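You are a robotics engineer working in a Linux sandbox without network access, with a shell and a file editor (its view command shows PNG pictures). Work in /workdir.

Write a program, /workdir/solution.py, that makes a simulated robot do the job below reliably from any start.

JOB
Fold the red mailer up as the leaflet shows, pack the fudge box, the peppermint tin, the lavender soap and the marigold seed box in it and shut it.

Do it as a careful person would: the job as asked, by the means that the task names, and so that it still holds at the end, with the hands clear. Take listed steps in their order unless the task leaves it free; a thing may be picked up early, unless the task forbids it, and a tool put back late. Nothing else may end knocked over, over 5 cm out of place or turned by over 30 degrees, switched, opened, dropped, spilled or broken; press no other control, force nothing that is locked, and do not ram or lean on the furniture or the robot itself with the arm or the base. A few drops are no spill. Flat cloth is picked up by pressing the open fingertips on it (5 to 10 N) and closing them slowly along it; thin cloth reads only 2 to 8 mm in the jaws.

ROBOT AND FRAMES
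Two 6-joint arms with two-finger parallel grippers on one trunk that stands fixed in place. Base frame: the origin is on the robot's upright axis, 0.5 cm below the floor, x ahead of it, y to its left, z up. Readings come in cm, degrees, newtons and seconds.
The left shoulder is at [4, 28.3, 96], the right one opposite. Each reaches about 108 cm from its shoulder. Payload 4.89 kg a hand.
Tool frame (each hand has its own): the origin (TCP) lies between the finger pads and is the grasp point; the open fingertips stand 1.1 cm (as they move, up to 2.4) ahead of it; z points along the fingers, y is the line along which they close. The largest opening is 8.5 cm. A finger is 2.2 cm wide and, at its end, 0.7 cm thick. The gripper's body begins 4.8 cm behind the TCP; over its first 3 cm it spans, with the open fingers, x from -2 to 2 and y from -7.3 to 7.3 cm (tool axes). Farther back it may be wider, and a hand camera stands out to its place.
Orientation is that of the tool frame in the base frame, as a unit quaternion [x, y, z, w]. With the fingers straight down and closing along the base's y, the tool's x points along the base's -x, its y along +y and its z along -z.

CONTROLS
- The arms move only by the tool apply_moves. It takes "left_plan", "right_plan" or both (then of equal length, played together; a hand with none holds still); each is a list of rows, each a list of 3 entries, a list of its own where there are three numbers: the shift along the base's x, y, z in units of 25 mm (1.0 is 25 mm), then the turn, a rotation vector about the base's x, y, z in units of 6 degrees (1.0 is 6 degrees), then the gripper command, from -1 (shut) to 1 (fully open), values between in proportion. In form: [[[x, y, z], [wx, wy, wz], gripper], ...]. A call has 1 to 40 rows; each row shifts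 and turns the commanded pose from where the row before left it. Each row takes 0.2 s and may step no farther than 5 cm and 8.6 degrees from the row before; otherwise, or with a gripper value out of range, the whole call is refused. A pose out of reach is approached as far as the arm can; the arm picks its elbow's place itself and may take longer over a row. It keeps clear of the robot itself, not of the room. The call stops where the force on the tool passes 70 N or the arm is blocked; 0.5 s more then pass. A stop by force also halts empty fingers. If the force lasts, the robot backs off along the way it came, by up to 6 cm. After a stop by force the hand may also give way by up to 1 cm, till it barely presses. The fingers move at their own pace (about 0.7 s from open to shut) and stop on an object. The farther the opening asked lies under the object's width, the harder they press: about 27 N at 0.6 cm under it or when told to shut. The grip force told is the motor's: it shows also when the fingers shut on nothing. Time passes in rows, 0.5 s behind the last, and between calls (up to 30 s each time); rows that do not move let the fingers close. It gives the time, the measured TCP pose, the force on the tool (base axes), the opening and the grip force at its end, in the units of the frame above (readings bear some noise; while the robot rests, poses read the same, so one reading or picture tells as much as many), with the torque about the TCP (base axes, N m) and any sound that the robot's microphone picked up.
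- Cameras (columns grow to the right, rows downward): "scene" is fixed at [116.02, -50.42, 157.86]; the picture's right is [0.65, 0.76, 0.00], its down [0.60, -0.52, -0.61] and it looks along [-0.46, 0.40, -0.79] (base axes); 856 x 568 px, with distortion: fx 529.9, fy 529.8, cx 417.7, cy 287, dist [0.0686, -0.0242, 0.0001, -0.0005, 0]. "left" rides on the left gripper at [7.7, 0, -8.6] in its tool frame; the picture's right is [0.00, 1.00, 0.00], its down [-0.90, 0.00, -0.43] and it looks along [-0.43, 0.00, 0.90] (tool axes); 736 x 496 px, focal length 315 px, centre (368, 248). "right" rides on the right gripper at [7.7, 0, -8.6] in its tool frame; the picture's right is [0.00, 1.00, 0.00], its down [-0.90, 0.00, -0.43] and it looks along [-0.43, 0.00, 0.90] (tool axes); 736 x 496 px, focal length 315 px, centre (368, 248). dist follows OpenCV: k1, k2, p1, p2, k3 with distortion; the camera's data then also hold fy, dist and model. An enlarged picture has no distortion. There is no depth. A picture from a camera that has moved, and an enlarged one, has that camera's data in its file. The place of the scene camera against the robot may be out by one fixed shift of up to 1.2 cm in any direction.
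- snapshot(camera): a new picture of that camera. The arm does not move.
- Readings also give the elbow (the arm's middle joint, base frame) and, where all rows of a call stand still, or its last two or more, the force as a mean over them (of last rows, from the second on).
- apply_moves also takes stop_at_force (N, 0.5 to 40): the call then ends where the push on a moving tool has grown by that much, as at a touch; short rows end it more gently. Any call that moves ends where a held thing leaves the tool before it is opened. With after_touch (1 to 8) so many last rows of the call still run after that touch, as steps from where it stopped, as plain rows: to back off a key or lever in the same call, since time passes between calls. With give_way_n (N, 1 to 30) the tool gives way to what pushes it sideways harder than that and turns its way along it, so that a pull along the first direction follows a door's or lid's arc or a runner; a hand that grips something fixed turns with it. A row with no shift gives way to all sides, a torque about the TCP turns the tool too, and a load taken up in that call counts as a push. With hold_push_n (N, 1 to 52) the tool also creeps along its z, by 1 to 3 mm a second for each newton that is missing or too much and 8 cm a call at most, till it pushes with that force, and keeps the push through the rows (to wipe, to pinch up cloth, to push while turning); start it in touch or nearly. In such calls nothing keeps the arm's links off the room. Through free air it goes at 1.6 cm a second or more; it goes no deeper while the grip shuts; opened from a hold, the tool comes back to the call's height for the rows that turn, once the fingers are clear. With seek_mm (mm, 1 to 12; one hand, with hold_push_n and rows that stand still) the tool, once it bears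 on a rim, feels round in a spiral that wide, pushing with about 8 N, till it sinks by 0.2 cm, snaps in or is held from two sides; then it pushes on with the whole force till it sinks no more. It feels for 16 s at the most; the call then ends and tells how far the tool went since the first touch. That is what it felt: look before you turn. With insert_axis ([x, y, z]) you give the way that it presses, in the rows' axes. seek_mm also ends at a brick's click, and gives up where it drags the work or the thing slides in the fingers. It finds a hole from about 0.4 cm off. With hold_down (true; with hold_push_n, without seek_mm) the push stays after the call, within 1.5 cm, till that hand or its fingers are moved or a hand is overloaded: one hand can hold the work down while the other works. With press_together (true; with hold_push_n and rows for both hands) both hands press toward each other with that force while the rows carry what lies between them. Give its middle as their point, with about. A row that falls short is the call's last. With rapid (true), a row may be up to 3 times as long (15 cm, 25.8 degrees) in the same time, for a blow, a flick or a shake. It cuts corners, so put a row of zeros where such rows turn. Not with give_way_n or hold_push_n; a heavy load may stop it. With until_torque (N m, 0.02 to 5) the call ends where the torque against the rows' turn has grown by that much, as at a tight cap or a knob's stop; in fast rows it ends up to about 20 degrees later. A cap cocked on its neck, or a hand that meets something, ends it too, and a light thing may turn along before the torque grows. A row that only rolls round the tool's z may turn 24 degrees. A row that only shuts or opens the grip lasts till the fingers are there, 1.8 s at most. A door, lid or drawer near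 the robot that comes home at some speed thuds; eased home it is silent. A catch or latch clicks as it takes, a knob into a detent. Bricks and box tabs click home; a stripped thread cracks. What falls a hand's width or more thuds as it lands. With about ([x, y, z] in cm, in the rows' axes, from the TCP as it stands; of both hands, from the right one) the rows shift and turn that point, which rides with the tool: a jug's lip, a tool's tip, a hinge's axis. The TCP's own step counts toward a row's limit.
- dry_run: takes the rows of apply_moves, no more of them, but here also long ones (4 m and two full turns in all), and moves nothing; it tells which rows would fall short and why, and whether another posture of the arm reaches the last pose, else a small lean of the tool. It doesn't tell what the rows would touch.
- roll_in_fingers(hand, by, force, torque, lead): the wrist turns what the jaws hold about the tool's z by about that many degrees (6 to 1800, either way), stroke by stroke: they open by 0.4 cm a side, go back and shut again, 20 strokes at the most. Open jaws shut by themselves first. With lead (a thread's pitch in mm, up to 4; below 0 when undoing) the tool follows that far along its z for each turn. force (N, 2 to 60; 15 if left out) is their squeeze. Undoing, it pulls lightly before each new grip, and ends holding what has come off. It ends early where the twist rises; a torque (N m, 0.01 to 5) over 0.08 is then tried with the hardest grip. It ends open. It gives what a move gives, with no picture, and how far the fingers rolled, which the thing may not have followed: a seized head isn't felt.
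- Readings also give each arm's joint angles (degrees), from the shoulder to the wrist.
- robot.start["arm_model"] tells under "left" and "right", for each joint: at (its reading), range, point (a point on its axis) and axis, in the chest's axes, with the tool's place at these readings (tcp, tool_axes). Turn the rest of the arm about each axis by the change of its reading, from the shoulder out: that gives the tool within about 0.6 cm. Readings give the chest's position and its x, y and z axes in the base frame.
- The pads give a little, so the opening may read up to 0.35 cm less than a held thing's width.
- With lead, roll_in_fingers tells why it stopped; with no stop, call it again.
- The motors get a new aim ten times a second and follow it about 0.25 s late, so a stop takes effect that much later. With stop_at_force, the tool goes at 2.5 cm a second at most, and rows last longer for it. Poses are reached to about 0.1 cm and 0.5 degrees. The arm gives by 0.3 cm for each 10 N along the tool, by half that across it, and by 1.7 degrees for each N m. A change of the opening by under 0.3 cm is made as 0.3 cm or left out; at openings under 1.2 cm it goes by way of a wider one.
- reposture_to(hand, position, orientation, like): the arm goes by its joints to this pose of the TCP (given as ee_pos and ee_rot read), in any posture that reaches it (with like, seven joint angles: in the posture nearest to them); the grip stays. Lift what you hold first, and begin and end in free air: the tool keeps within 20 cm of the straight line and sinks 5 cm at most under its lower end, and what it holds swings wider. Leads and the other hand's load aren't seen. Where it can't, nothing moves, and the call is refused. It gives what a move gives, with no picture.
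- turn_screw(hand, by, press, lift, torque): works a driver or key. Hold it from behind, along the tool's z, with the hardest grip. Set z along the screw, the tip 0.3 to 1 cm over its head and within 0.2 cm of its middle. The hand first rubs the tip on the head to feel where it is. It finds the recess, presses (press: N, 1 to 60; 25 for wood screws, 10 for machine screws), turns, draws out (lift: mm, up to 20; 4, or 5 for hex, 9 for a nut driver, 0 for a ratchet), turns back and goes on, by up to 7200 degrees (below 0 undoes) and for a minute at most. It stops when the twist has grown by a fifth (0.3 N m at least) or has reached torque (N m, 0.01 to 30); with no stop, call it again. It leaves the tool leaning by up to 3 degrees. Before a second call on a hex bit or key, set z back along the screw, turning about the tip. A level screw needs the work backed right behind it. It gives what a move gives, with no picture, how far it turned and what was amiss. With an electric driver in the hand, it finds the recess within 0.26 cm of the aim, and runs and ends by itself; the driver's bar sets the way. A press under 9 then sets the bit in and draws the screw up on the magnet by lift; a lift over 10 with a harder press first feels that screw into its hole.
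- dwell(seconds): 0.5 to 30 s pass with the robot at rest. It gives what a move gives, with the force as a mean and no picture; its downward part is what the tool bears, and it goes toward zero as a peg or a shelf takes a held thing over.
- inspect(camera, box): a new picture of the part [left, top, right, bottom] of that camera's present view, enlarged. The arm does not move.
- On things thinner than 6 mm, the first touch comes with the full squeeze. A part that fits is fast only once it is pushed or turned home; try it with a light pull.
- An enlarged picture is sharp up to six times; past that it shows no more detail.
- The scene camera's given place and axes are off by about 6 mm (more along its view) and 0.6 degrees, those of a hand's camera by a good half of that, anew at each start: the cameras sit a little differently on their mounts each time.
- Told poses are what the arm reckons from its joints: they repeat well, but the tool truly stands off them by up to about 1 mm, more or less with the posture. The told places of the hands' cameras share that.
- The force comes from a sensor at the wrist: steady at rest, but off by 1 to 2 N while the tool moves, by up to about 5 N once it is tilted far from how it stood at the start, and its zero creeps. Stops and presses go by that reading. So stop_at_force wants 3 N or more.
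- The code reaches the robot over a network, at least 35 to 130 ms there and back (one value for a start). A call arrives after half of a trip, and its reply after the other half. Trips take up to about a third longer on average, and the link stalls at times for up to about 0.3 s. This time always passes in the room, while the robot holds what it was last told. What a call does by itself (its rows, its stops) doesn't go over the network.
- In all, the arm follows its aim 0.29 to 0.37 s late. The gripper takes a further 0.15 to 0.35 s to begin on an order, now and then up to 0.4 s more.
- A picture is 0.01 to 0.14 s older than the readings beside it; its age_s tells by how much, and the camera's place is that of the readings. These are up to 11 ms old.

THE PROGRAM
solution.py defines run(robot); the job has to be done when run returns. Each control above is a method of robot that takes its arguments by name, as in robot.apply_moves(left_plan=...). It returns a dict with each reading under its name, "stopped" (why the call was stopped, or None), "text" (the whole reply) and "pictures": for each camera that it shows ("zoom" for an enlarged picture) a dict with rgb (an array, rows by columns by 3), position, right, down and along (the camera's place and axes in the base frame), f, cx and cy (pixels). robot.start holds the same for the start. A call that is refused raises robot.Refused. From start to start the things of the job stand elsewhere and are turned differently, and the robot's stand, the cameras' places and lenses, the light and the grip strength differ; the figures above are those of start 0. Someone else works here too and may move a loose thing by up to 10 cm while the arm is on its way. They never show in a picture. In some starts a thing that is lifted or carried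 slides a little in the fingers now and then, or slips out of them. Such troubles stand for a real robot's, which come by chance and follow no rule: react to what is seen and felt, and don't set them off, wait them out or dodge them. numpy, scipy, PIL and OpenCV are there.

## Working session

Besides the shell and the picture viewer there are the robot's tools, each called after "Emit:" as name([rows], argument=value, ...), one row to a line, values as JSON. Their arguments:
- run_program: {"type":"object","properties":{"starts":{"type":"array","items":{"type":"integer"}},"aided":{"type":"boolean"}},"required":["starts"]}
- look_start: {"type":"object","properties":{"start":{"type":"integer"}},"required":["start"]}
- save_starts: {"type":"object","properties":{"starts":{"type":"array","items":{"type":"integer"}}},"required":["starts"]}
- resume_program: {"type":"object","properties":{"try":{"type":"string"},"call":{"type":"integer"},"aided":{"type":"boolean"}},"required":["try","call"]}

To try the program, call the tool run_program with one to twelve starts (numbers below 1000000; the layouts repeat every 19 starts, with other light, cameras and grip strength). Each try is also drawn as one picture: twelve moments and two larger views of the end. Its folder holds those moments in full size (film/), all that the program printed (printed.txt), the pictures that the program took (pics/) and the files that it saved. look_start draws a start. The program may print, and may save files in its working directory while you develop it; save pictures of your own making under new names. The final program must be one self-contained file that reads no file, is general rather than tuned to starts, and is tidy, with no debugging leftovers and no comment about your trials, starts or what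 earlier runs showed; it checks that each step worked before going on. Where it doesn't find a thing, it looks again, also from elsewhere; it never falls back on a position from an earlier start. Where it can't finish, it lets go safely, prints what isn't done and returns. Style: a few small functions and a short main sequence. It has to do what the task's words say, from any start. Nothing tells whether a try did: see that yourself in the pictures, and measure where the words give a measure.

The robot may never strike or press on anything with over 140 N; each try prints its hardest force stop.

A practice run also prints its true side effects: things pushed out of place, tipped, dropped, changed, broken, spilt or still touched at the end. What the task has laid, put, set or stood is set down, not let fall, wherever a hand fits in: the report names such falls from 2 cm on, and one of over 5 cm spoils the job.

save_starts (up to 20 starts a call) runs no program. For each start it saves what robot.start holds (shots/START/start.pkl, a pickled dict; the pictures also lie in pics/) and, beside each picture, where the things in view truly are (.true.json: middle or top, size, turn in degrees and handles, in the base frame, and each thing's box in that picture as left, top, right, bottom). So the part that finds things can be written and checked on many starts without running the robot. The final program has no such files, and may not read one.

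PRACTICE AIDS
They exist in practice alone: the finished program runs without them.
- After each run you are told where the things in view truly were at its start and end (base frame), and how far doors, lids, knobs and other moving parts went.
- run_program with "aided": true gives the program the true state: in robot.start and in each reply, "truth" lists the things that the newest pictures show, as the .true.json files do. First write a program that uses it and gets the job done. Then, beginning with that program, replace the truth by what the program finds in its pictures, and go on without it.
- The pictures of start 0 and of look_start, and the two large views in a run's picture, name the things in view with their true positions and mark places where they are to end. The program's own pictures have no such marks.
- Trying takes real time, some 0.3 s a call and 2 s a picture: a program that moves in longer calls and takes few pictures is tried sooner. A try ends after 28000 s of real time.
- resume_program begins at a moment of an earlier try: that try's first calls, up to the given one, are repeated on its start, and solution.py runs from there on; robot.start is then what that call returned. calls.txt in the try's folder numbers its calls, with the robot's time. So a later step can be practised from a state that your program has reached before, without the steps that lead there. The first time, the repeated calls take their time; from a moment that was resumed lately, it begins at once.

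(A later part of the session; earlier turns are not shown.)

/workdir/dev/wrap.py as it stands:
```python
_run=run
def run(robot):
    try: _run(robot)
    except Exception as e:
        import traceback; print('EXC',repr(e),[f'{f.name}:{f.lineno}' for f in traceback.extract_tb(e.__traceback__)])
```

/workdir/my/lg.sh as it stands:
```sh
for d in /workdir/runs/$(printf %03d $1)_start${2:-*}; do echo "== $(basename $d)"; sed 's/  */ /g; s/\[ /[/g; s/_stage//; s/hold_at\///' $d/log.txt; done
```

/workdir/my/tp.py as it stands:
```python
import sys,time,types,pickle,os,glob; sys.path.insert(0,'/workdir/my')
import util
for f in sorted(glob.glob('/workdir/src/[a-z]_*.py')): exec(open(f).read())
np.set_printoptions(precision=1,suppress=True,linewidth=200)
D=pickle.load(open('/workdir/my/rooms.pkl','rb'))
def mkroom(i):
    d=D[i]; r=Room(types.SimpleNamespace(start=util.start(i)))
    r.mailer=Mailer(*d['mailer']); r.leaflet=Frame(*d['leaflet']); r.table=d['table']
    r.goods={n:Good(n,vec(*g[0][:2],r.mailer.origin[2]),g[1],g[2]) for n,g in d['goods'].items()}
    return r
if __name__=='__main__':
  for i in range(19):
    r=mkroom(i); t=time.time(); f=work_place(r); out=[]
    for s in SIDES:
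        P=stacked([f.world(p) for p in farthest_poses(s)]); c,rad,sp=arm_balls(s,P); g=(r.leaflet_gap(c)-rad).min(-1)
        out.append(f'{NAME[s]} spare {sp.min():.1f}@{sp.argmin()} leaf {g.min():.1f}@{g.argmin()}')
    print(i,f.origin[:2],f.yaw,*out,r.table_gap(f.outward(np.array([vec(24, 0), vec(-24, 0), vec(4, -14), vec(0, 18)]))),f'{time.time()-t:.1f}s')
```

View /workdir/runs/056_start28/film.png

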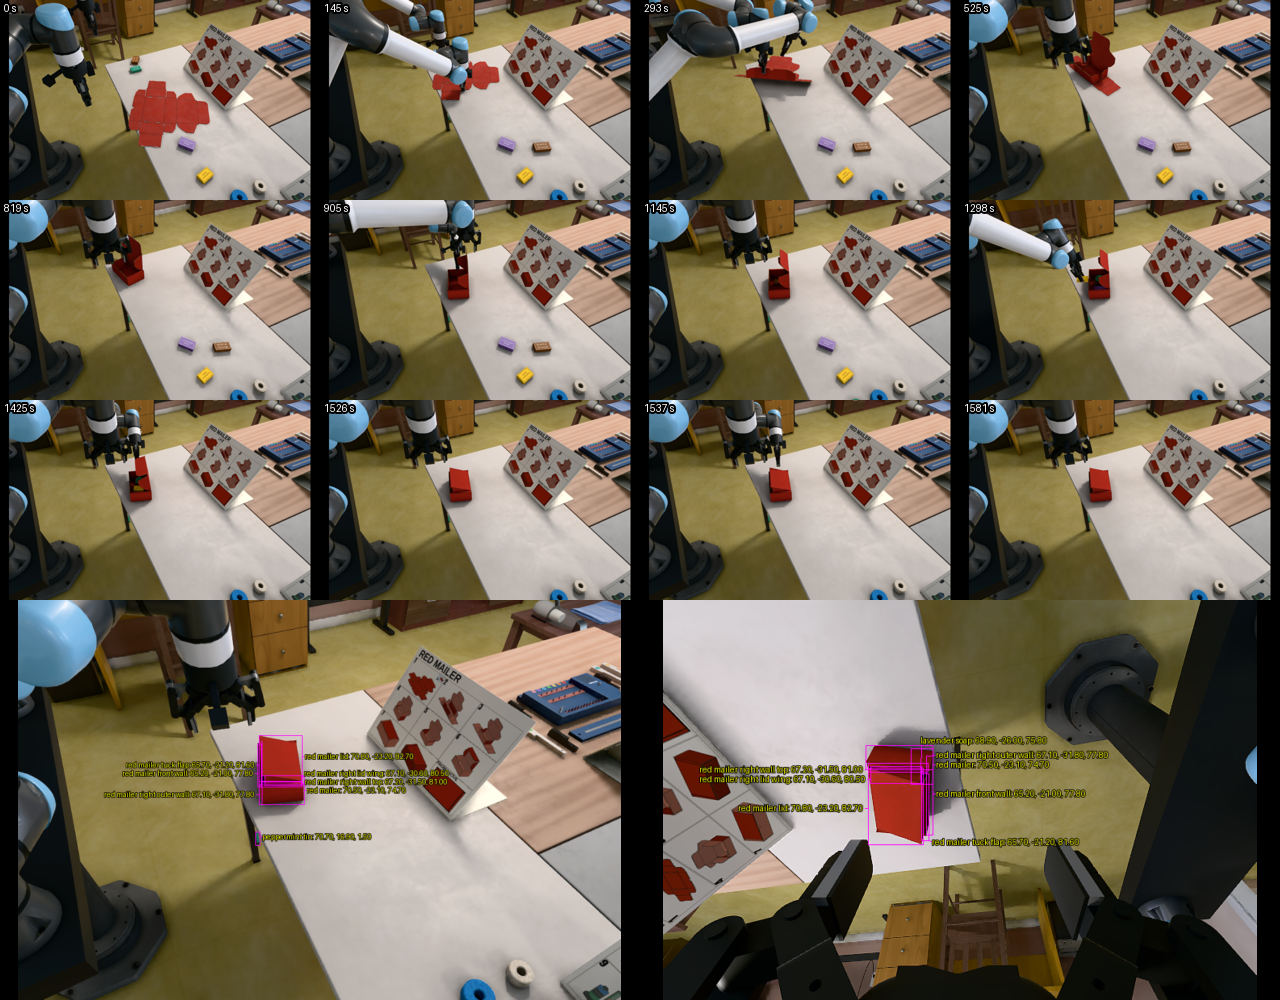

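```bash
cd /workdir && ls runs/056_start28/pics | head -12; sh my/lg.sh 56 28 | sed -n '/#11/,$p' | cut -c1-200; cat my/mont.py; cat my/wrap.py
```

```text
000_left.json
000_left.png
000_right.json
000_right.png
000_scene.json
000_scene.png
006_scene.json
006_scene.png
007_left.json
007_left.png
008_right.json
008_right.png
#11 the tuck flap call 461 t=868
 place 26 [69.9 -21. ] -111
 place 26 [69.9 -21. ] -111
 loc 466 p96 pinch 0.1 n345 e[1 -1 1] -0 
 loc 477 p99 press 1.2 n292 e[1 -2 1] 1 
 loc 484 p102 fold_tuck 0.3 n297 e[1 0 1] 0 lwt=93
 loc 499 p105 measure 1.1 n446 e[1 -1 1] 1 tf=44
 meas 499 p105 tuck:48 | 
#12 packing the fudge box call 499 t=935
 sight p106 fudge True [86.2 -75.1] 158 e[2. -0.] 0 ds[-0.2 -0.7 -0.2] tilt0
 STOP 521 pack/travel stopped in row 5 (right hand): the held thing left the tool;
 loc 525 p109 pack 0.2 n266 e[0 -1 1] 1 
 sight p112 fudge True [86. -74.5] 157 e[0. 5.] 0 ds[-0.2 -0.9 -0.3] tilt0
 sight p113 fudge True [85.9 -75.1] 157 e[2. -1.] -0 ds[-0.3 -0.7 -0.2] tilt0
 loc 567 p116 pack 0.1 n287 e[0 -2 1] 1 
 inside True [-3.2 0.4 1.4] 0
#13 packing the peppermint tin call 579 t=1063
 sight p118 peppe True [67. -93.5] 222 e[-769. -793.] 34 ds[-2.4 -0.5 0. ] tilt180
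 sight p119 peppe True [68. -93.7] 89 e[1106. -13.] -13 ds[-2.6 -0.5 0.2] tilt180
 STOP 616 pack/pick_up stopped in row 2 (right hand): the held thing left the tool;
 sight p122 peppe False [67.9 -93.8] 89 e[1107. -11.] -13 ds[-2.6 -0.5 0.2] tilt180
 sight p123 peppe True [68.1 -92.8] 117 e[964. -525.] -41 ds[-3.3 0.2 0.2] tilt180
 loc 649 p126 pack 0.1 n281 e[0 -2 1] 1 
 inside True [-34.5 -16.4 -73. ] 180
#14 packing the lavender soap call 661 t=1204
 sight p128 laven True [73.4 -66.6] 127 e[2. -1.] -1 ds[-0.5 -0.1 -0.1] tilt0
 loc 675 p131 pack 0.1 n259 e[-1 -2 1] 1 
 inside True [3.3 0.5 1.3] 0
#15 packing the marigold seed box call 687 t=1257
 sight p133 marig True [71.8 -81.5] 9 e[-2. -0.] 0 ds[-0.2 -0.1 0.1] tilt0
 loc 713 p136 pack 0.0 n265 e[-1 -2 1] 1 
 inside True [3.1 0.4 3.2] 0
#16 shutting the lid call 725 t=1326
 place 24 [71. -25.3] -115
 place 24 [71. -25.3] -115
 loc 730 p140 lid/pinch 0.3 n300 e[2 -2 1] 1 
 MOVED 733 shut/lid/see fudge box [-0.1 -3.9 -0.2]
 MOVED 733 shut/lid/see lavender soap [-0.1 -3.9 0. ]
 MOVED 733 shut/lid/see marigold seed box [-0.2 -4. -0.3]
 MOVED 737 shut/lid/press/approach/travel/see fudge box [0.5 -0.2 0. ]
 loc 741 p143 lid/press 0.9 n292 e[0 -2 1] 1 llw=79 lwt=91
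 MOVED 742 shut/lid/press/see marigold seed box [0.4 0. 0. ]
 MOVED 744 shut/lid/close_lid/approach/travel/see lavender soap [0.4 0. 0. ]
 loc 748 p146 lid/close_lid 0.1 n261 e[1 -1 1] -0 liw=86 lwt=94
 MOVED 750 shut/lid/close_lid/see fudge box [-2. 1.2 0. ]
 MOVED 750 shut/lid/close_lid/see lavender soap [-4.2 2.7 0. ]
 MOVED 750 shut/lid/close_lid/see marigold seed box [-4.1 2.7 0. ]
 MOVED 751 shut/lid/close_lid/see fudge box [-0.5 0.5 0. ]
 MOVED 751 shut/lid/close_lid/see lavender soap [-0.8 0.9 0. ]
 MOVED 751 shut/lid/close_lid/see marigold seed box [-0.7 0.9 0. ]
 MOVED 752 shut/lid/close_lid/see fudge box [-0.8 0.3 0. ]
 MOVED 752 shut/lid/close_lid/see lavender soap [-1.2 0.9 0. ]
 MOVED 752 shut/lid/close_lid/see marigold seed box [-1.2 0.9 0. ]
 TROUBLE 754 a flap of the lid caught on a wall ['shut', 'lid', 'close_lid']
 MOVED 755 let_go/see fudge box [-0.2 0.4 0. ]
 MOVED 755 let_go/see lavender soap [-0.2 0.5 0. ]
 MOVED 755 let_go/see marigold seed box [-0.2 0.4 0. ]
 MOVED 756 let_go/see fudge box [-0.3 0.8 0. ]
 loc 765 p149 measure 11.6 n371 e[1 0 1] -0 bw=91 llw=68 l=8 tf=95
 meas 765 p149 tuck:81 lid:9 | 
#16 shutting the lid call 765 t=1396
 place 25 [70.5 -22.8] -111
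 place 25 [70.5 -22.8] -111
 loc 770 p152 lid/pinch 0.2 n275 e[2 0 1] -1 
 MOVED 773 shut/lid/see fudge box [2.8 -0.7 0. ]
 MOVED 773 shut/lid/see lavender soap [4.9 -2.5 0. ]
 MOVED 773 shut/lid/see marigold seed box [4.5 -2. 0. ]
 loc 781 p155 lid/press 0.3 n274 e[0 -1 1] 0 llw=87
 loc 788 p158 lid/close_lid 0.2 n235 e[1 -1 1] -0 llw=84
 loc 806 p161 measure 0.4 n365 e[1 -1 1] 1 llw=88 l=68 tf=104
 meas 806 p161 tuck:90 lid:75 | 
 loc 809 p164 measure 0.1 n317 e[1 -1 1] 1 
 meas 809 p164 tuck:93 lid:72 | 
#16 shutting the lid call 809 t=1471
 place 21 [70.6 -23. ] -112
 loc 814 p167 lid/press 0.1 n213 e[0 -1 1] 1 
 loc 821 p170 lid/close_lid 0.2 n118 e[1 -1 1] 0 
 loc 839 p173 measure 0.2 n374 e[0 -1 1] 1 l=70
 meas 839 p173 tuck:90 lid:75 | 
 loc 842 p176 measure 0.0 n316 e[0 -1 1] 1 
 meas 842 p176 tuck:93 lid:75 | 
#16 shutting the lid call 842 t=1526
 place 21 [70.6 -23. ] -112
 loc 847 p179 lid/press 0.1 n224 e[0 -1 1] 1 
 loc 854 p182 lid/close_lid 0.2 n152 e[1 -1 1] 0 
 loc 872 p185 measure 0.2 n382 e[1 -1 1] 1 
 meas 872 p185 tuck:90 lid:75 | 
PRINT Stopped because a fold did not stay. Not done: shutting the lid.
END 872 t=1581 bw=91 fw=89 lbe=90 lfe=90 liw=86 llw=89 low=90 lwt=93 l=70 rbe=90 rfe=90 riw=88 rlw=89 row=90 rwt=91 tf=103
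import sys
from PIL import Image
out=sys.argv[1]; nc=int(sys.argv[2]); sc=float(sys.argv[3])
ims=[Image.open(f).convert('RGB') for f in sys.argv[4:]]
ims=[im.resize((int(im.width*sc),int(im.height*sc)),Image.LANCZOS) for im in ims]
w=max(i.width for i in ims);h=max(i.height for i in ims)
W=Image.new('RGB',(w*nc,h*((len(ims)+nc-1)//nc)))
for k,im in enumerate(ims): W.paste(im,((k%nc)*w,(k//nc)*h))
W.save(out)

# ======== dev wrapper
import pickle as _pk, traceback as _tb, builtins as _bi, time as _tm, base64 as _b64, zlib as _zl
np.set_printoptions(precision=1, suppress=True, linewidth=200)
_LOG = None
def _log(*a):
    global _LOG
    if _LOG is None: _LOG = open('log.txt', 'w')
    _bi.print(*a, file=_LOG, flush=True)
class _Px:
    def __init__(s, r): s.r = r; s.Refused = r.Refused; s.start = r.start; s.n = 0; s.T = {}; s.old = {}; s.t = 0; s.np = 0; s.see(r.start)
    def see(s, r):
        for t in r.get('truth', []):
            n = t['name'].replace('red mailer ', ''); s.T[n] = t
            if n in GOODS or 'leaflet' in n:
                c = np.array(t['centre']); o = s.old.setdefault(n, c)
                if norm(c - o) > .4:
                    s.old[n] = c
                    if not any(w in _where() for w in ('set_down', 'pack', 'squeeze')) and not (_R.rig.load and _R.rig.load.good.name == n): _log('  MOVED', s.n, _where(), n, c - o)
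        s.t = r.get('time_s', s.t)
    def __getattr__(s, k):
        def f(**kw):
            r = getattr(s.r, k)(**kw); s.n += 1; s.see(r); s.np += k == 'snapshot'
            if r.get('stopped') and 'stop_at_force' not in kw: _log('  STOP', s.n, _where(), r['stopped'][:60])
            for l in r['text'].split('\n'):
                if l.startswith('heard'): _log('  ', s.n, _where(), l[:60])
            if k not in ('snapshot', 'inspect'):
                with open('trace.txt', 'a') as o:
                    m = _R.mailer or WORLD
                    _bi.print(s.n, _where(), *[f"{h[0]}{m.inward(np.array(r[h+'_ee_pos']))} F{(np.array(r[h+'_ft_force'])@m.axes).round().astype(int)} w{r[h+'_gripper_width']}"+(f" g{r[h+'_grasp_force']:.0f}" if r[h+'_grasp_force']>.5 else '') for h in ('left', 'right')], _err(), _ang('tr'), file=o)
            return r
        return f
def _where(): return '/'.join(f.name for f in _tb.extract_stack() if f.name[0] not in '_<' and f.name not in ('f', 'g', 'go', 'move', 'run', 'carry_out') and f.filename == _where.__code__.co_filename)
def _err():
    t = _P.T.get('red mailer'); m = _R.mailer
    if not t or not m: return ''
    return f"e{(10*m.inward(np.array(t['centre'])-.15*Z)).round().astype(int)} {wrap(t['yaw']-m.yaw):.0f}" + (f" tilt{t['tilt']}" if t['tilt'] else '')
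def _ang(key):
    out = []; old = _P.old.setdefault(key, {})
    for n, t in sorted(_P.T.items()):
        if 'now' in t and abs(t['now'] - old.get(n, 0)) > 1.9: old[n] = t['now']; out.append(''.join(x[0] for x in n.split()) + '=' + str(round(t['now'])))
    return ' '.join(out)
def _hook(name, after):
    if name not in globals(): return
    fn = globals()[name]
    def g(*a, **k):
        r = fn(*a, **k); after(r, *a); return r
    globals()[name] = g
_N = [0]
def _good(r, room, views, name, *a):
    g = room.goods.get(name); t = _P.T.get(name)
    _log('  sight', f'p{_P.np}', name[:5], r, *([g.origin[:2], round(g.yaw)] if g else []), *([f"e{(10*g.inward(np.array(t['centre'])))[:2].round()} {(t['yaw']-g.yaw+90)%180-90:.0f} ds{g.size-t['size']} tilt{t['tilt']}"] if g and t else []))
_hook('fit_mailer', lambda r, *a: _N.__setitem__(0, r))
_hook('locate', lambda r, *a: _log('  loc', _P.n, f'p{_P.np}', _where().split('/', 1)[-1].replace('/approach',''), f'{r:.1f} n{_N[0]}', _err(), _ang('log')))
_hook('measure', lambda r, room, e, *a: e and _log('  meas', _P.n, f'p{_P.np}', *[f"{k if isinstance(k,str) else k[0]}:{round(room.mailer.angles[k])}" for k in e], '|', _ang('log')))
def _dump(r, room, e):
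    if e: _pk.dump(dict(np=_P.np, e=e, aim={s: tuple(p) for s, p in room.rig.aim.items()}, errors=room.errors, mailer=vars(room.mailer), leaflet=vars(room.leaflet),
                        true={n: t['now'] for n, t in _P.T.items() if 'now' in t}), open(f'meas_{_P.n:03d}.pkl', 'wb'))
_hook('measure', _dump)
_hook('sight', _good)
_hook('best_place', lambda r, *a: _log('  place', f'{r[0]:.0f}', r[1].origin[:2], round(r[1].yaw)))
_RESUME = None
_UPTO = 99
def _stage(k, title, fn):
    tried = []
    def g(room, *a):
        tried.append(1)
        if room.mailer and len(tried) == 1:
            _pk.dump(dict(k=k, n=_P.n, clicks=room.rig.clicks, aim={s: tuple(p) for s, p in room.rig.aim.items()}, errors=room.errors, table=room.table.astype(np.float32), ws=room.work_spot, mailer=vars(room.mailer),
                          leaflet=vars(room.leaflet), goods={n: vars(g) for n, g in room.goods.items()}), open(f'state_{k}.pkl', 'wb'))
        _log(f'#{k} {title} call {_P.n} t={_P.t:.0f}')
        try: fn(room, *a)
        except Trouble as e: _log('  TROUBLE', _P.n, e, [f.name for f in _tb.extract_tb(e.__traceback__)][1:]); raise
        if title.startswith('pack') and _P.start.get('truth'):
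            n = title[12:]; rest(room, -1); _log('  inside', lies_inside(room, n, 1), room.mailer.inward(np.array(_P.T[n]['centre'])), _P.T[n]['tilt'])
    return g
_Room = Room
def Room(robot):
    global _R
    if _RESUME: robot.start = {**robot.r.dwell(seconds=.5), 'pictures': robot.r.snapshot(camera='scene')['pictures']}
    _R = room = _Room(robot)
    if _RESUME:
        d = _RESUME; mk = lambda c, v: (o := c.__new__(c), o.__dict__.update(v))[0]
        room.rig.aim = {s: Pose(*p) for s, p in d['aim'].items()}; room.errors = d['errors']; room.table = d["table"]; room.work_spot = d["ws"]
        room.mailer = mk(Mailer, d['mailer']); room.leaflet = mk(Frame, d['leaflet']); room.goods = {n: mk(Good, v) for n, v in d['goods'].items()}
        _P.n = d['n'] + 2; room.rig.clicks = d.get('clicks', 0)
        if d.get('live'):
            room.look(); t = _P.T['red mailer']; room.mailer.origin[:2] = t['centre'][:2]; room.mailer.yaw = t['yaw']
            room.rig.aim = {s: (m := room.rig.measured(s)).opened(0 if room.rig.read(s, 'grasp_force') > 15 else m.w) for s in SIDES}
    return room
_run = run
def run(robot):
    global _P, stages
    _P = _Px(robot)
    _S = [(t, _stage(k, t, fn), *a) for k, (t, fn, *a) in enumerate(stages())][(_RESUME or {}).get('k', 0):_UPTO]; stages = lambda: _S
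    globals()['print'] = lambda *a: (_log('PRINT', *a), _bi.print(*a))
    try: _run(_P)
    except Exception as e: _log('EXC', repr(e), [f'{f.name}:{f.lineno}' for f in _tb.extract_tb(e.__traceback__)])
    _log('END', _P.n, f't={_P.t:.0f}', _ang('end'))
```

```bash
cd /workdir/runs/056_start28/pics && ls | grep png | head -12 | tr '\n' ' '; python3 ../../../my/mont.py /tmp/m.png 3 0.8 000_scene.png 000_left.png 000_right.png 006_scene.png 007_left.png 008_right.png
```

```text
000_left.png 000_right.png 000_scene.png 006_scene.png 007_left.png 008_right.png 012_scene.png 013_left.png 014_right.png 025_right.png 088_scene.png 089_left.png 
```

View /tmp/m.png

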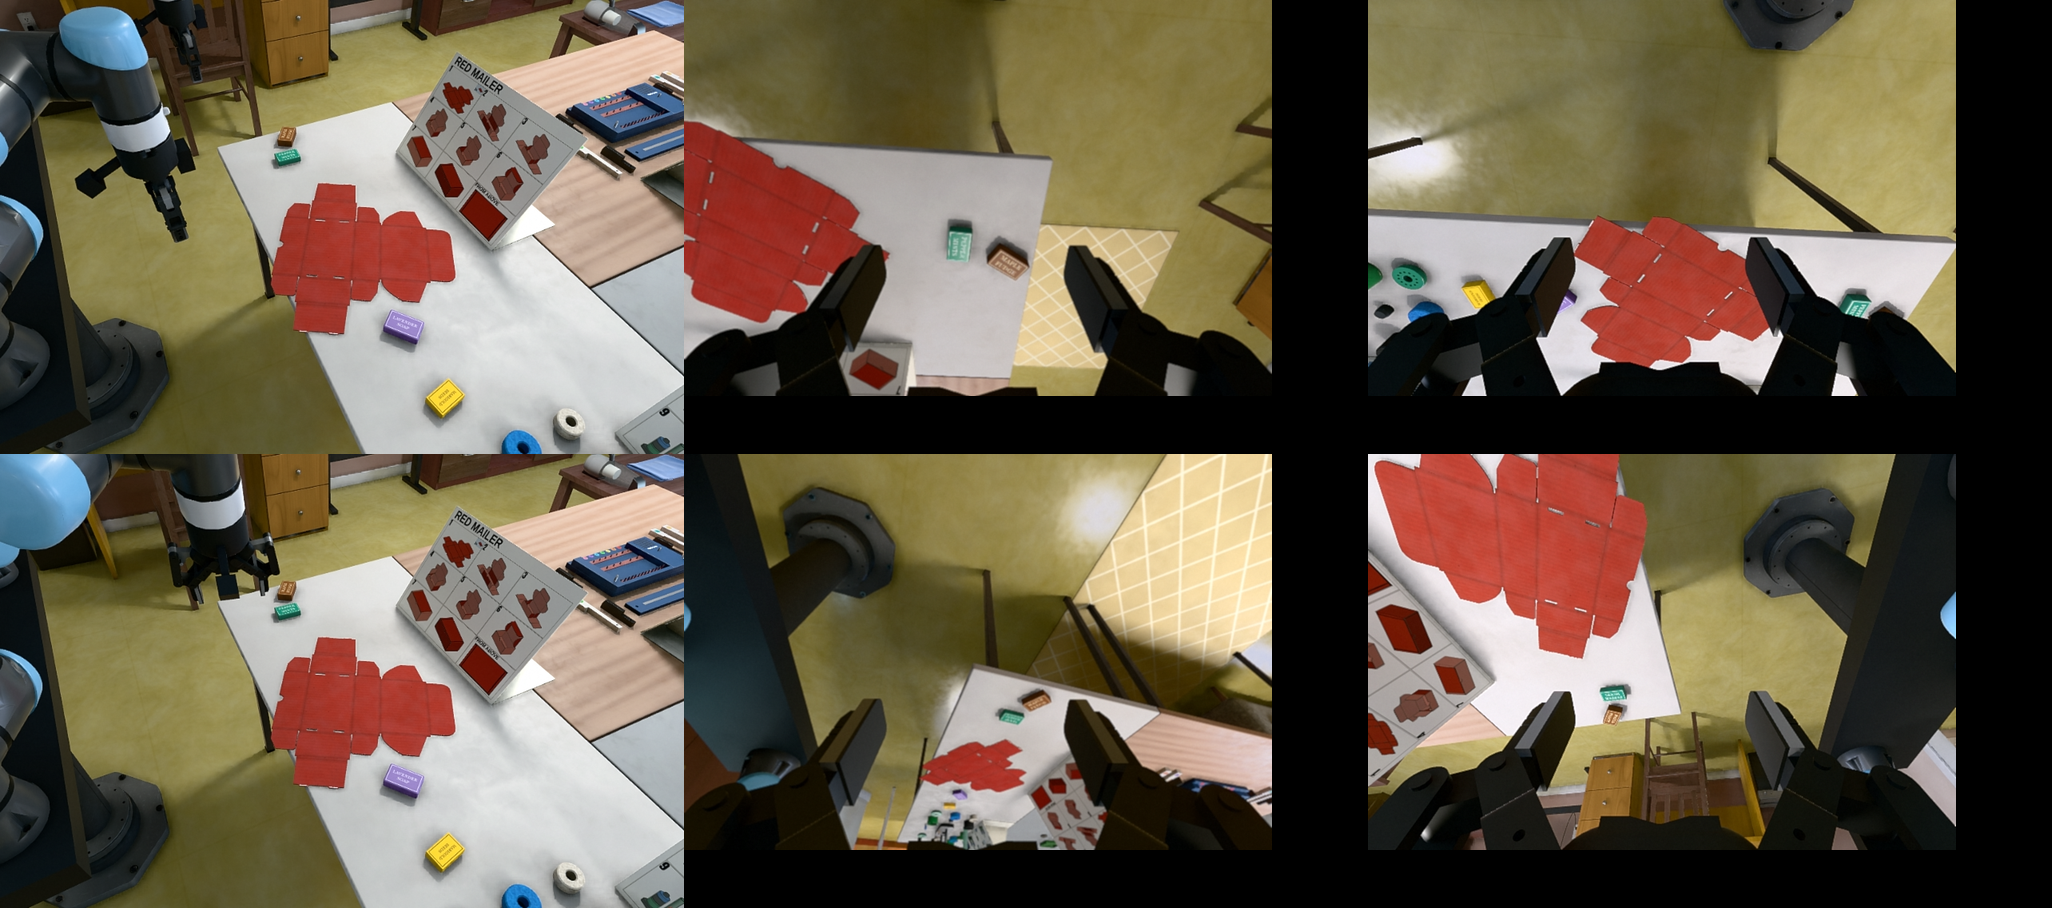

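```bash
cd /workdir && ls my; ls runs | tr '\n' ' '; ls shots | tr '\n' ' '; ls /tmp/*.py | tr '\n' ' '; df -h . | tail -1; cat runs/056_start28/printed.txt | head; cat runs/056_start28/pics/008_right.json
```

```text
a.png
build.py
ed.py
fake.py
geo.py
gset.pkl
gset.py
lg.sh
locs.py
model.py
mont.py
off.py
rect.py
res.py
rooms.pkl
scenes0.jpg
scenes12.jpg
scenes18.jpg
scenes6.jpg
show.sh
sum.sh
t2.py
tab.py
tm.py
top.py
tp.py
tr.sh
tv.py
util.py
wrap.py
002_start12 004_start3 005_start3 006_start3 007_start16 007_start22 008_start22 009_start22 010_start55 011_start55 012_start55 013_start55 014_start55 015_start55 016_start55 017_start55 018_start55 019_start55 020_start55 021_start55 022_start55 023_start55 024_start55 025_start55 026_start55 027_start55 028_start55 029_start55 030_start55 031_start55 032_start55 033_start0 033_start3 033_start55 034_start3 035_start22 035_start3 036_start1 036_start10 036_start14 036_start2 036_start3 036_start5 036_start55 036_start9 037_start10 037_start2 037_start9 038_start1 038_start10 038_start55 038_start9 039_start1 039_start2 039_start3 039_start4 039_start5 039_start55 039_start6 039_start9 040_start55 040_start9 041_start5 042_start5 043_start0 043_start11 043_start2 043_start5 043_start55 043_start7 043_start8 043_start9 044_start7 045_start0 046_start0 047_start5 048_start5 049_start0 050_start0 051_start0 052_start0 053_start0 054_start12 054_start13 054_start14 054_start15 054_start16 054_start18 054_start5 054_start7 054_start9 055_start15 056_start12 056_start14 056_start19 056_start20 056_start22 056_start28 056_start30 056_start34 056_start5 056_start7 0 1 10 11 12 13 14 15 16 17 18 19 2 20 21 28 3 32 33 36 37 38 4 47 5 51 55 6 7 8 9 /tmp/a.py /tmp/e.py /tmp/e1.py /tmp/e2.py /tmp/e3.py /tmp/e4.py /tmp/g1.py /tmp/g2.py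 /tmp/g3.py /tmp/g4.py /tmp/k.py /tmp/sol.py /tmp/t1.py /tmp/x.py /tmp/x2.py /tmp/x3.py /tmp/x4.py /tmp/x5.py /tmp/x6.py /dev/vda        252G  5.5G   76G   7% /
Stopped because a fold did not stay. Not done: shutting the lid.
{"position": [49.57, -53.3, 120.32], "right": [-0.9661, 0.2581, 0.0041], "down": [0.199, 0.7345, 0.6488], "along": [0.1645, 0.6276, -0.761], "f": 314.9, "cx": 368.0, "cy": 248.0, "age_s": 0.048}
```

```bash
cd /workdir && cat my/gset.py my/t2.py my/util.py; cat /tmp/g4.py; cat my/ed.py
```

```text
"""dataset of close views of goods"""
import glob,re,pickle,json,os,sys
sys.path.insert(0,'/workdir/my'); import util
out=[]
for d in sorted(glob.glob('/workdir/runs/0[2-9][0-9]_start*')):
    st=int(d.split('start')[1]); S=sorted(glob.glob(d+'/state_*.pkl'),key=lambda f:int(f.split('_')[-1][:-4]))
    if not S or not os.path.exists(d+'/log.txt') or not os.path.exists(f'/workdir/shots/{st}'): continue
    T=util.truth(st); P=[f for f in sorted(glob.glob(d+'/pics/*.png'),key=lambda f:int(os.path.basename(f).split('_')[0]))]
    first=os.path.basename(P[0]).split('_')[0] if P else ''
    P=[f for f in P if not os.path.basename(f).startswith('000')]
    k=0; txt=open(d+'/log.txt').read()
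    if not txt.startswith('#0'): continue
    for l in txt.split('\n'):
        if l.startswith('#'): k=int(l[1:].split()[0])
        m=re.match(r'\s*sight p(\d+) (\w+) True \[\s*([-\d.]+)\s+([-\d.]+)',l)
        if m and k>0 and int(m[1])<=len(P):
            f=P[int(m[1])-1]; c=json.load(open(f[:-3]+'json')); name=[n for n in T if n.startswith(m[2])]
            sf=f'{d}/state_{k}.pkl'
            if not name or not os.path.exists(sf): continue
            s=pickle.load(open(sf,'rb')); z=s['mailer']['origin'][2]
            if c['position'][2]-z>30: continue
            cam=f.split('_')[-1][:-4]
            out.append(dict(f=f,cam=cam,name=name[0],size=T[name[0]]['size'],z=z,err=s['errors'][cam],k=k,st=st,ztrue=T[name[0]]['centre'][2]-T[name[0]]['size'][2]/2))
pickle.dump(out,open('/workdir/my/gset.pkl','wb')); print(len(out))
__name__='x'
exec(open('/workdir/my/tp.py').read())
def wn(s,b):
    P={s: [front_flap(s).push(0, 0), floor_tilt(s, 35), floor_tilt(s, 70)],
       -s: [flat_press(vec(3.5*s,3.5),Y,25,6), flat_press(vec(-5*s,10.8),-s*X,25,5), side_press(-s)]}
    P[b]+=[back_flap(b).push(angle, 0) for angle in (18, 50, 80)]; P[-b]+=[side_press(-b)]
    return Needs(P,(vec(18, 0), vec(-18, 0), vec(0, 14)) if b!=s else (vec(-18*s, 0), vec(0, 14)), (vec(3.5 * s, -13),))
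for i in map(int,sys.argv[1:]):
    r=mkroom(i); m=r.mailer; out=[]
    for s_,b in ((1,1),(-1,-1),(1,-1),(-1,1)):
        n=wn(s_,b); c,f=best_place(r,n); sp=g=99
        for s in SIDES:
            cc,rad,q=arm_balls(s,stacked([f.world(p) for p in n.poses[s]])); sp=min(sp,q.min()); g=min(g,(r.leaflet_gap(cc)-rad).min())
        out.append(f'c{c:.1f} {f.origin[0]:.0f},{f.origin[1]:.0f},{f.yaw:.0f}'+(f' r{sp:.1f}' if sp<4 else '')+(f' l{g:.1f}' if g<3 else ''))
    print(i,m.origin[:2].round(),round(m.yaw),' | '.join(out),flush=True)
import json,pickle,numpy as np,cv2
def truth(i):
    T={}
    for c in ['left','right','scene']:
        for t in json.load(open(f'/workdir/shots/{i}/pics/000_{c}.true.json'))['things']: T[t['name']]=t
    return T
def start(i): return pickle.load(open(f'/workdir/shots/{i}/start.pkl','rb'))
def load(f):
    c=json.load(open(f.replace('.png','.json'))); c={k:(np.array(v) if isinstance(v,list) else v) for k,v in c.items()}
    c['rgb']=cv2.imread(f)[:,:,::-1].copy(); return c
def proj(c,P):
    d=np.asarray(P,float)-c['position']; z=d@c['along']; x=d@c['right']/z; y=d@c['down']/z
    if 'dist' in c:
        k1,k2,p1,p2,k3=c['dist']; r=x*x+y*y; s=1+k1*r+k2*r*r+k3*r**3
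        x,y=x*s+2*p1*x*y+p2*(r+2*x*x),y*s+p1*(r+2*y*y)+2*p2*x*y
        x=np.where(r>1.5,1e3,x)
    x=np.where(z<1,1e3,x)
    return np.stack([c['cx']+c['f']*x,c['cy']+c.get('fy',c['f'])*y],-1)
def warp(c,P):
    uv=proj(c,P).astype(np.float32); return cv2.remap(c['rgb'],uv[...,0]-.5,uv[...,1]-.5,cv2.INTER_LINEAR)
__name__='x'
exec(open('/workdir/my/tp.py').read())
np.set_printoptions(precision=2)
G=pickle.load(open('/workdir/my/gset.pkl','rb')); R={}
def across(view, good, axis):
    """edges of the top face"""
    eye=good.inward(view.place()[0]); out=[]
    steps=np.arange(-0.5,0.7,0.02)
    for s in SIDES:
        z=good.size[2]*(s*eye[axis]<good.size[axis]/2)
        P=grid(s*(good.size[axis]/2+steps),np.linspace(-.35,.35,15)*good.size[1-axis],[z])[:,[axis,1-axis,2]].reshape(len(steps),-1,3)
        prof=np.median(view.sample(np.ptp(view.rgb,axis=2),good.outward(P)),1)
        out.append(steps[ndimage.gaussian_filter1d(prof,3,order=1).argmin()])
    return good.size[axis]+sum(out)
for i,g in enumerate(G):
    if g['name'][0] not in 'fm': continue
    v=View(g['cam'],util.load(g['f']),g['err'],{1:Pose(vec(0,-80,150),tool(X),8)})
    _,good,ol=min(sightings(v,g['name'],g['z']),key=lambda s:s[0]); b=fit_good(good,v,ol)
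    q=1.5 if g['name'][0]=='m' else 7/4.2; L,W,H=g['size']; W=(max(W-.05,(L-.05)/q)+min(W+.05,(L+.05)/q))/2; L=W*q
    eye=b.inward(v.place()[0]); ax=int(abs(eye[0])>abs(eye[1])); t=(L,W)[ax]
    e=[b.size[ax]-t,across(v,b,ax)-t]
    b.size[2]=2.0 if q>1.6 else 1.8; e.append(across(v,b,ax)-t)
    b.size[2]=H; e.append(across(v,b,ax)-t)
    v.error=np.zeros(6); _,good,ol=min(sightings(v,g['name'],g['z']),key=lambda s:s[0]); b=fit_good(good,v,ol); e.append(across(v,b,ax)-t)
    R.setdefault(g['name'],[]).append(e); print(i,g['st'],g['name'][0],ax,np.array(e),g['err'][:3])
for n,r in R.items(): print(n,np.mean(r,0),np.std(r,0))
import glob
def rep(a,b,count=1):
    hits=[f for f in sorted(glob.glob('/workdir/src/*.py')) if a in open(f).read()]
    n=sum(open(f).read().count(a) for f in hits)
    if count and n!=count: print('!! found',n,'of',repr(a[:70])); return
    for f in hits:
        s=open(f).read(); open(f,'w').write(s.replace(a,b))
def redef(name,text):
    """replace a top-level def/class"""
    import re
    for f in sorted(glob.glob('/workdir/src/*.py')):
        s=open(f).read(); m=re.search(rf'^(def|class) {name}\b.*?(?=\n\n\n|\Z)',s,re.S|re.M)
        if m:
            t=text.strip('\n'); open(f,'w').write(s[:m.start()]+t+s[m.end()+(0 if t else 3):]); return
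    print('!! no def',name)
```

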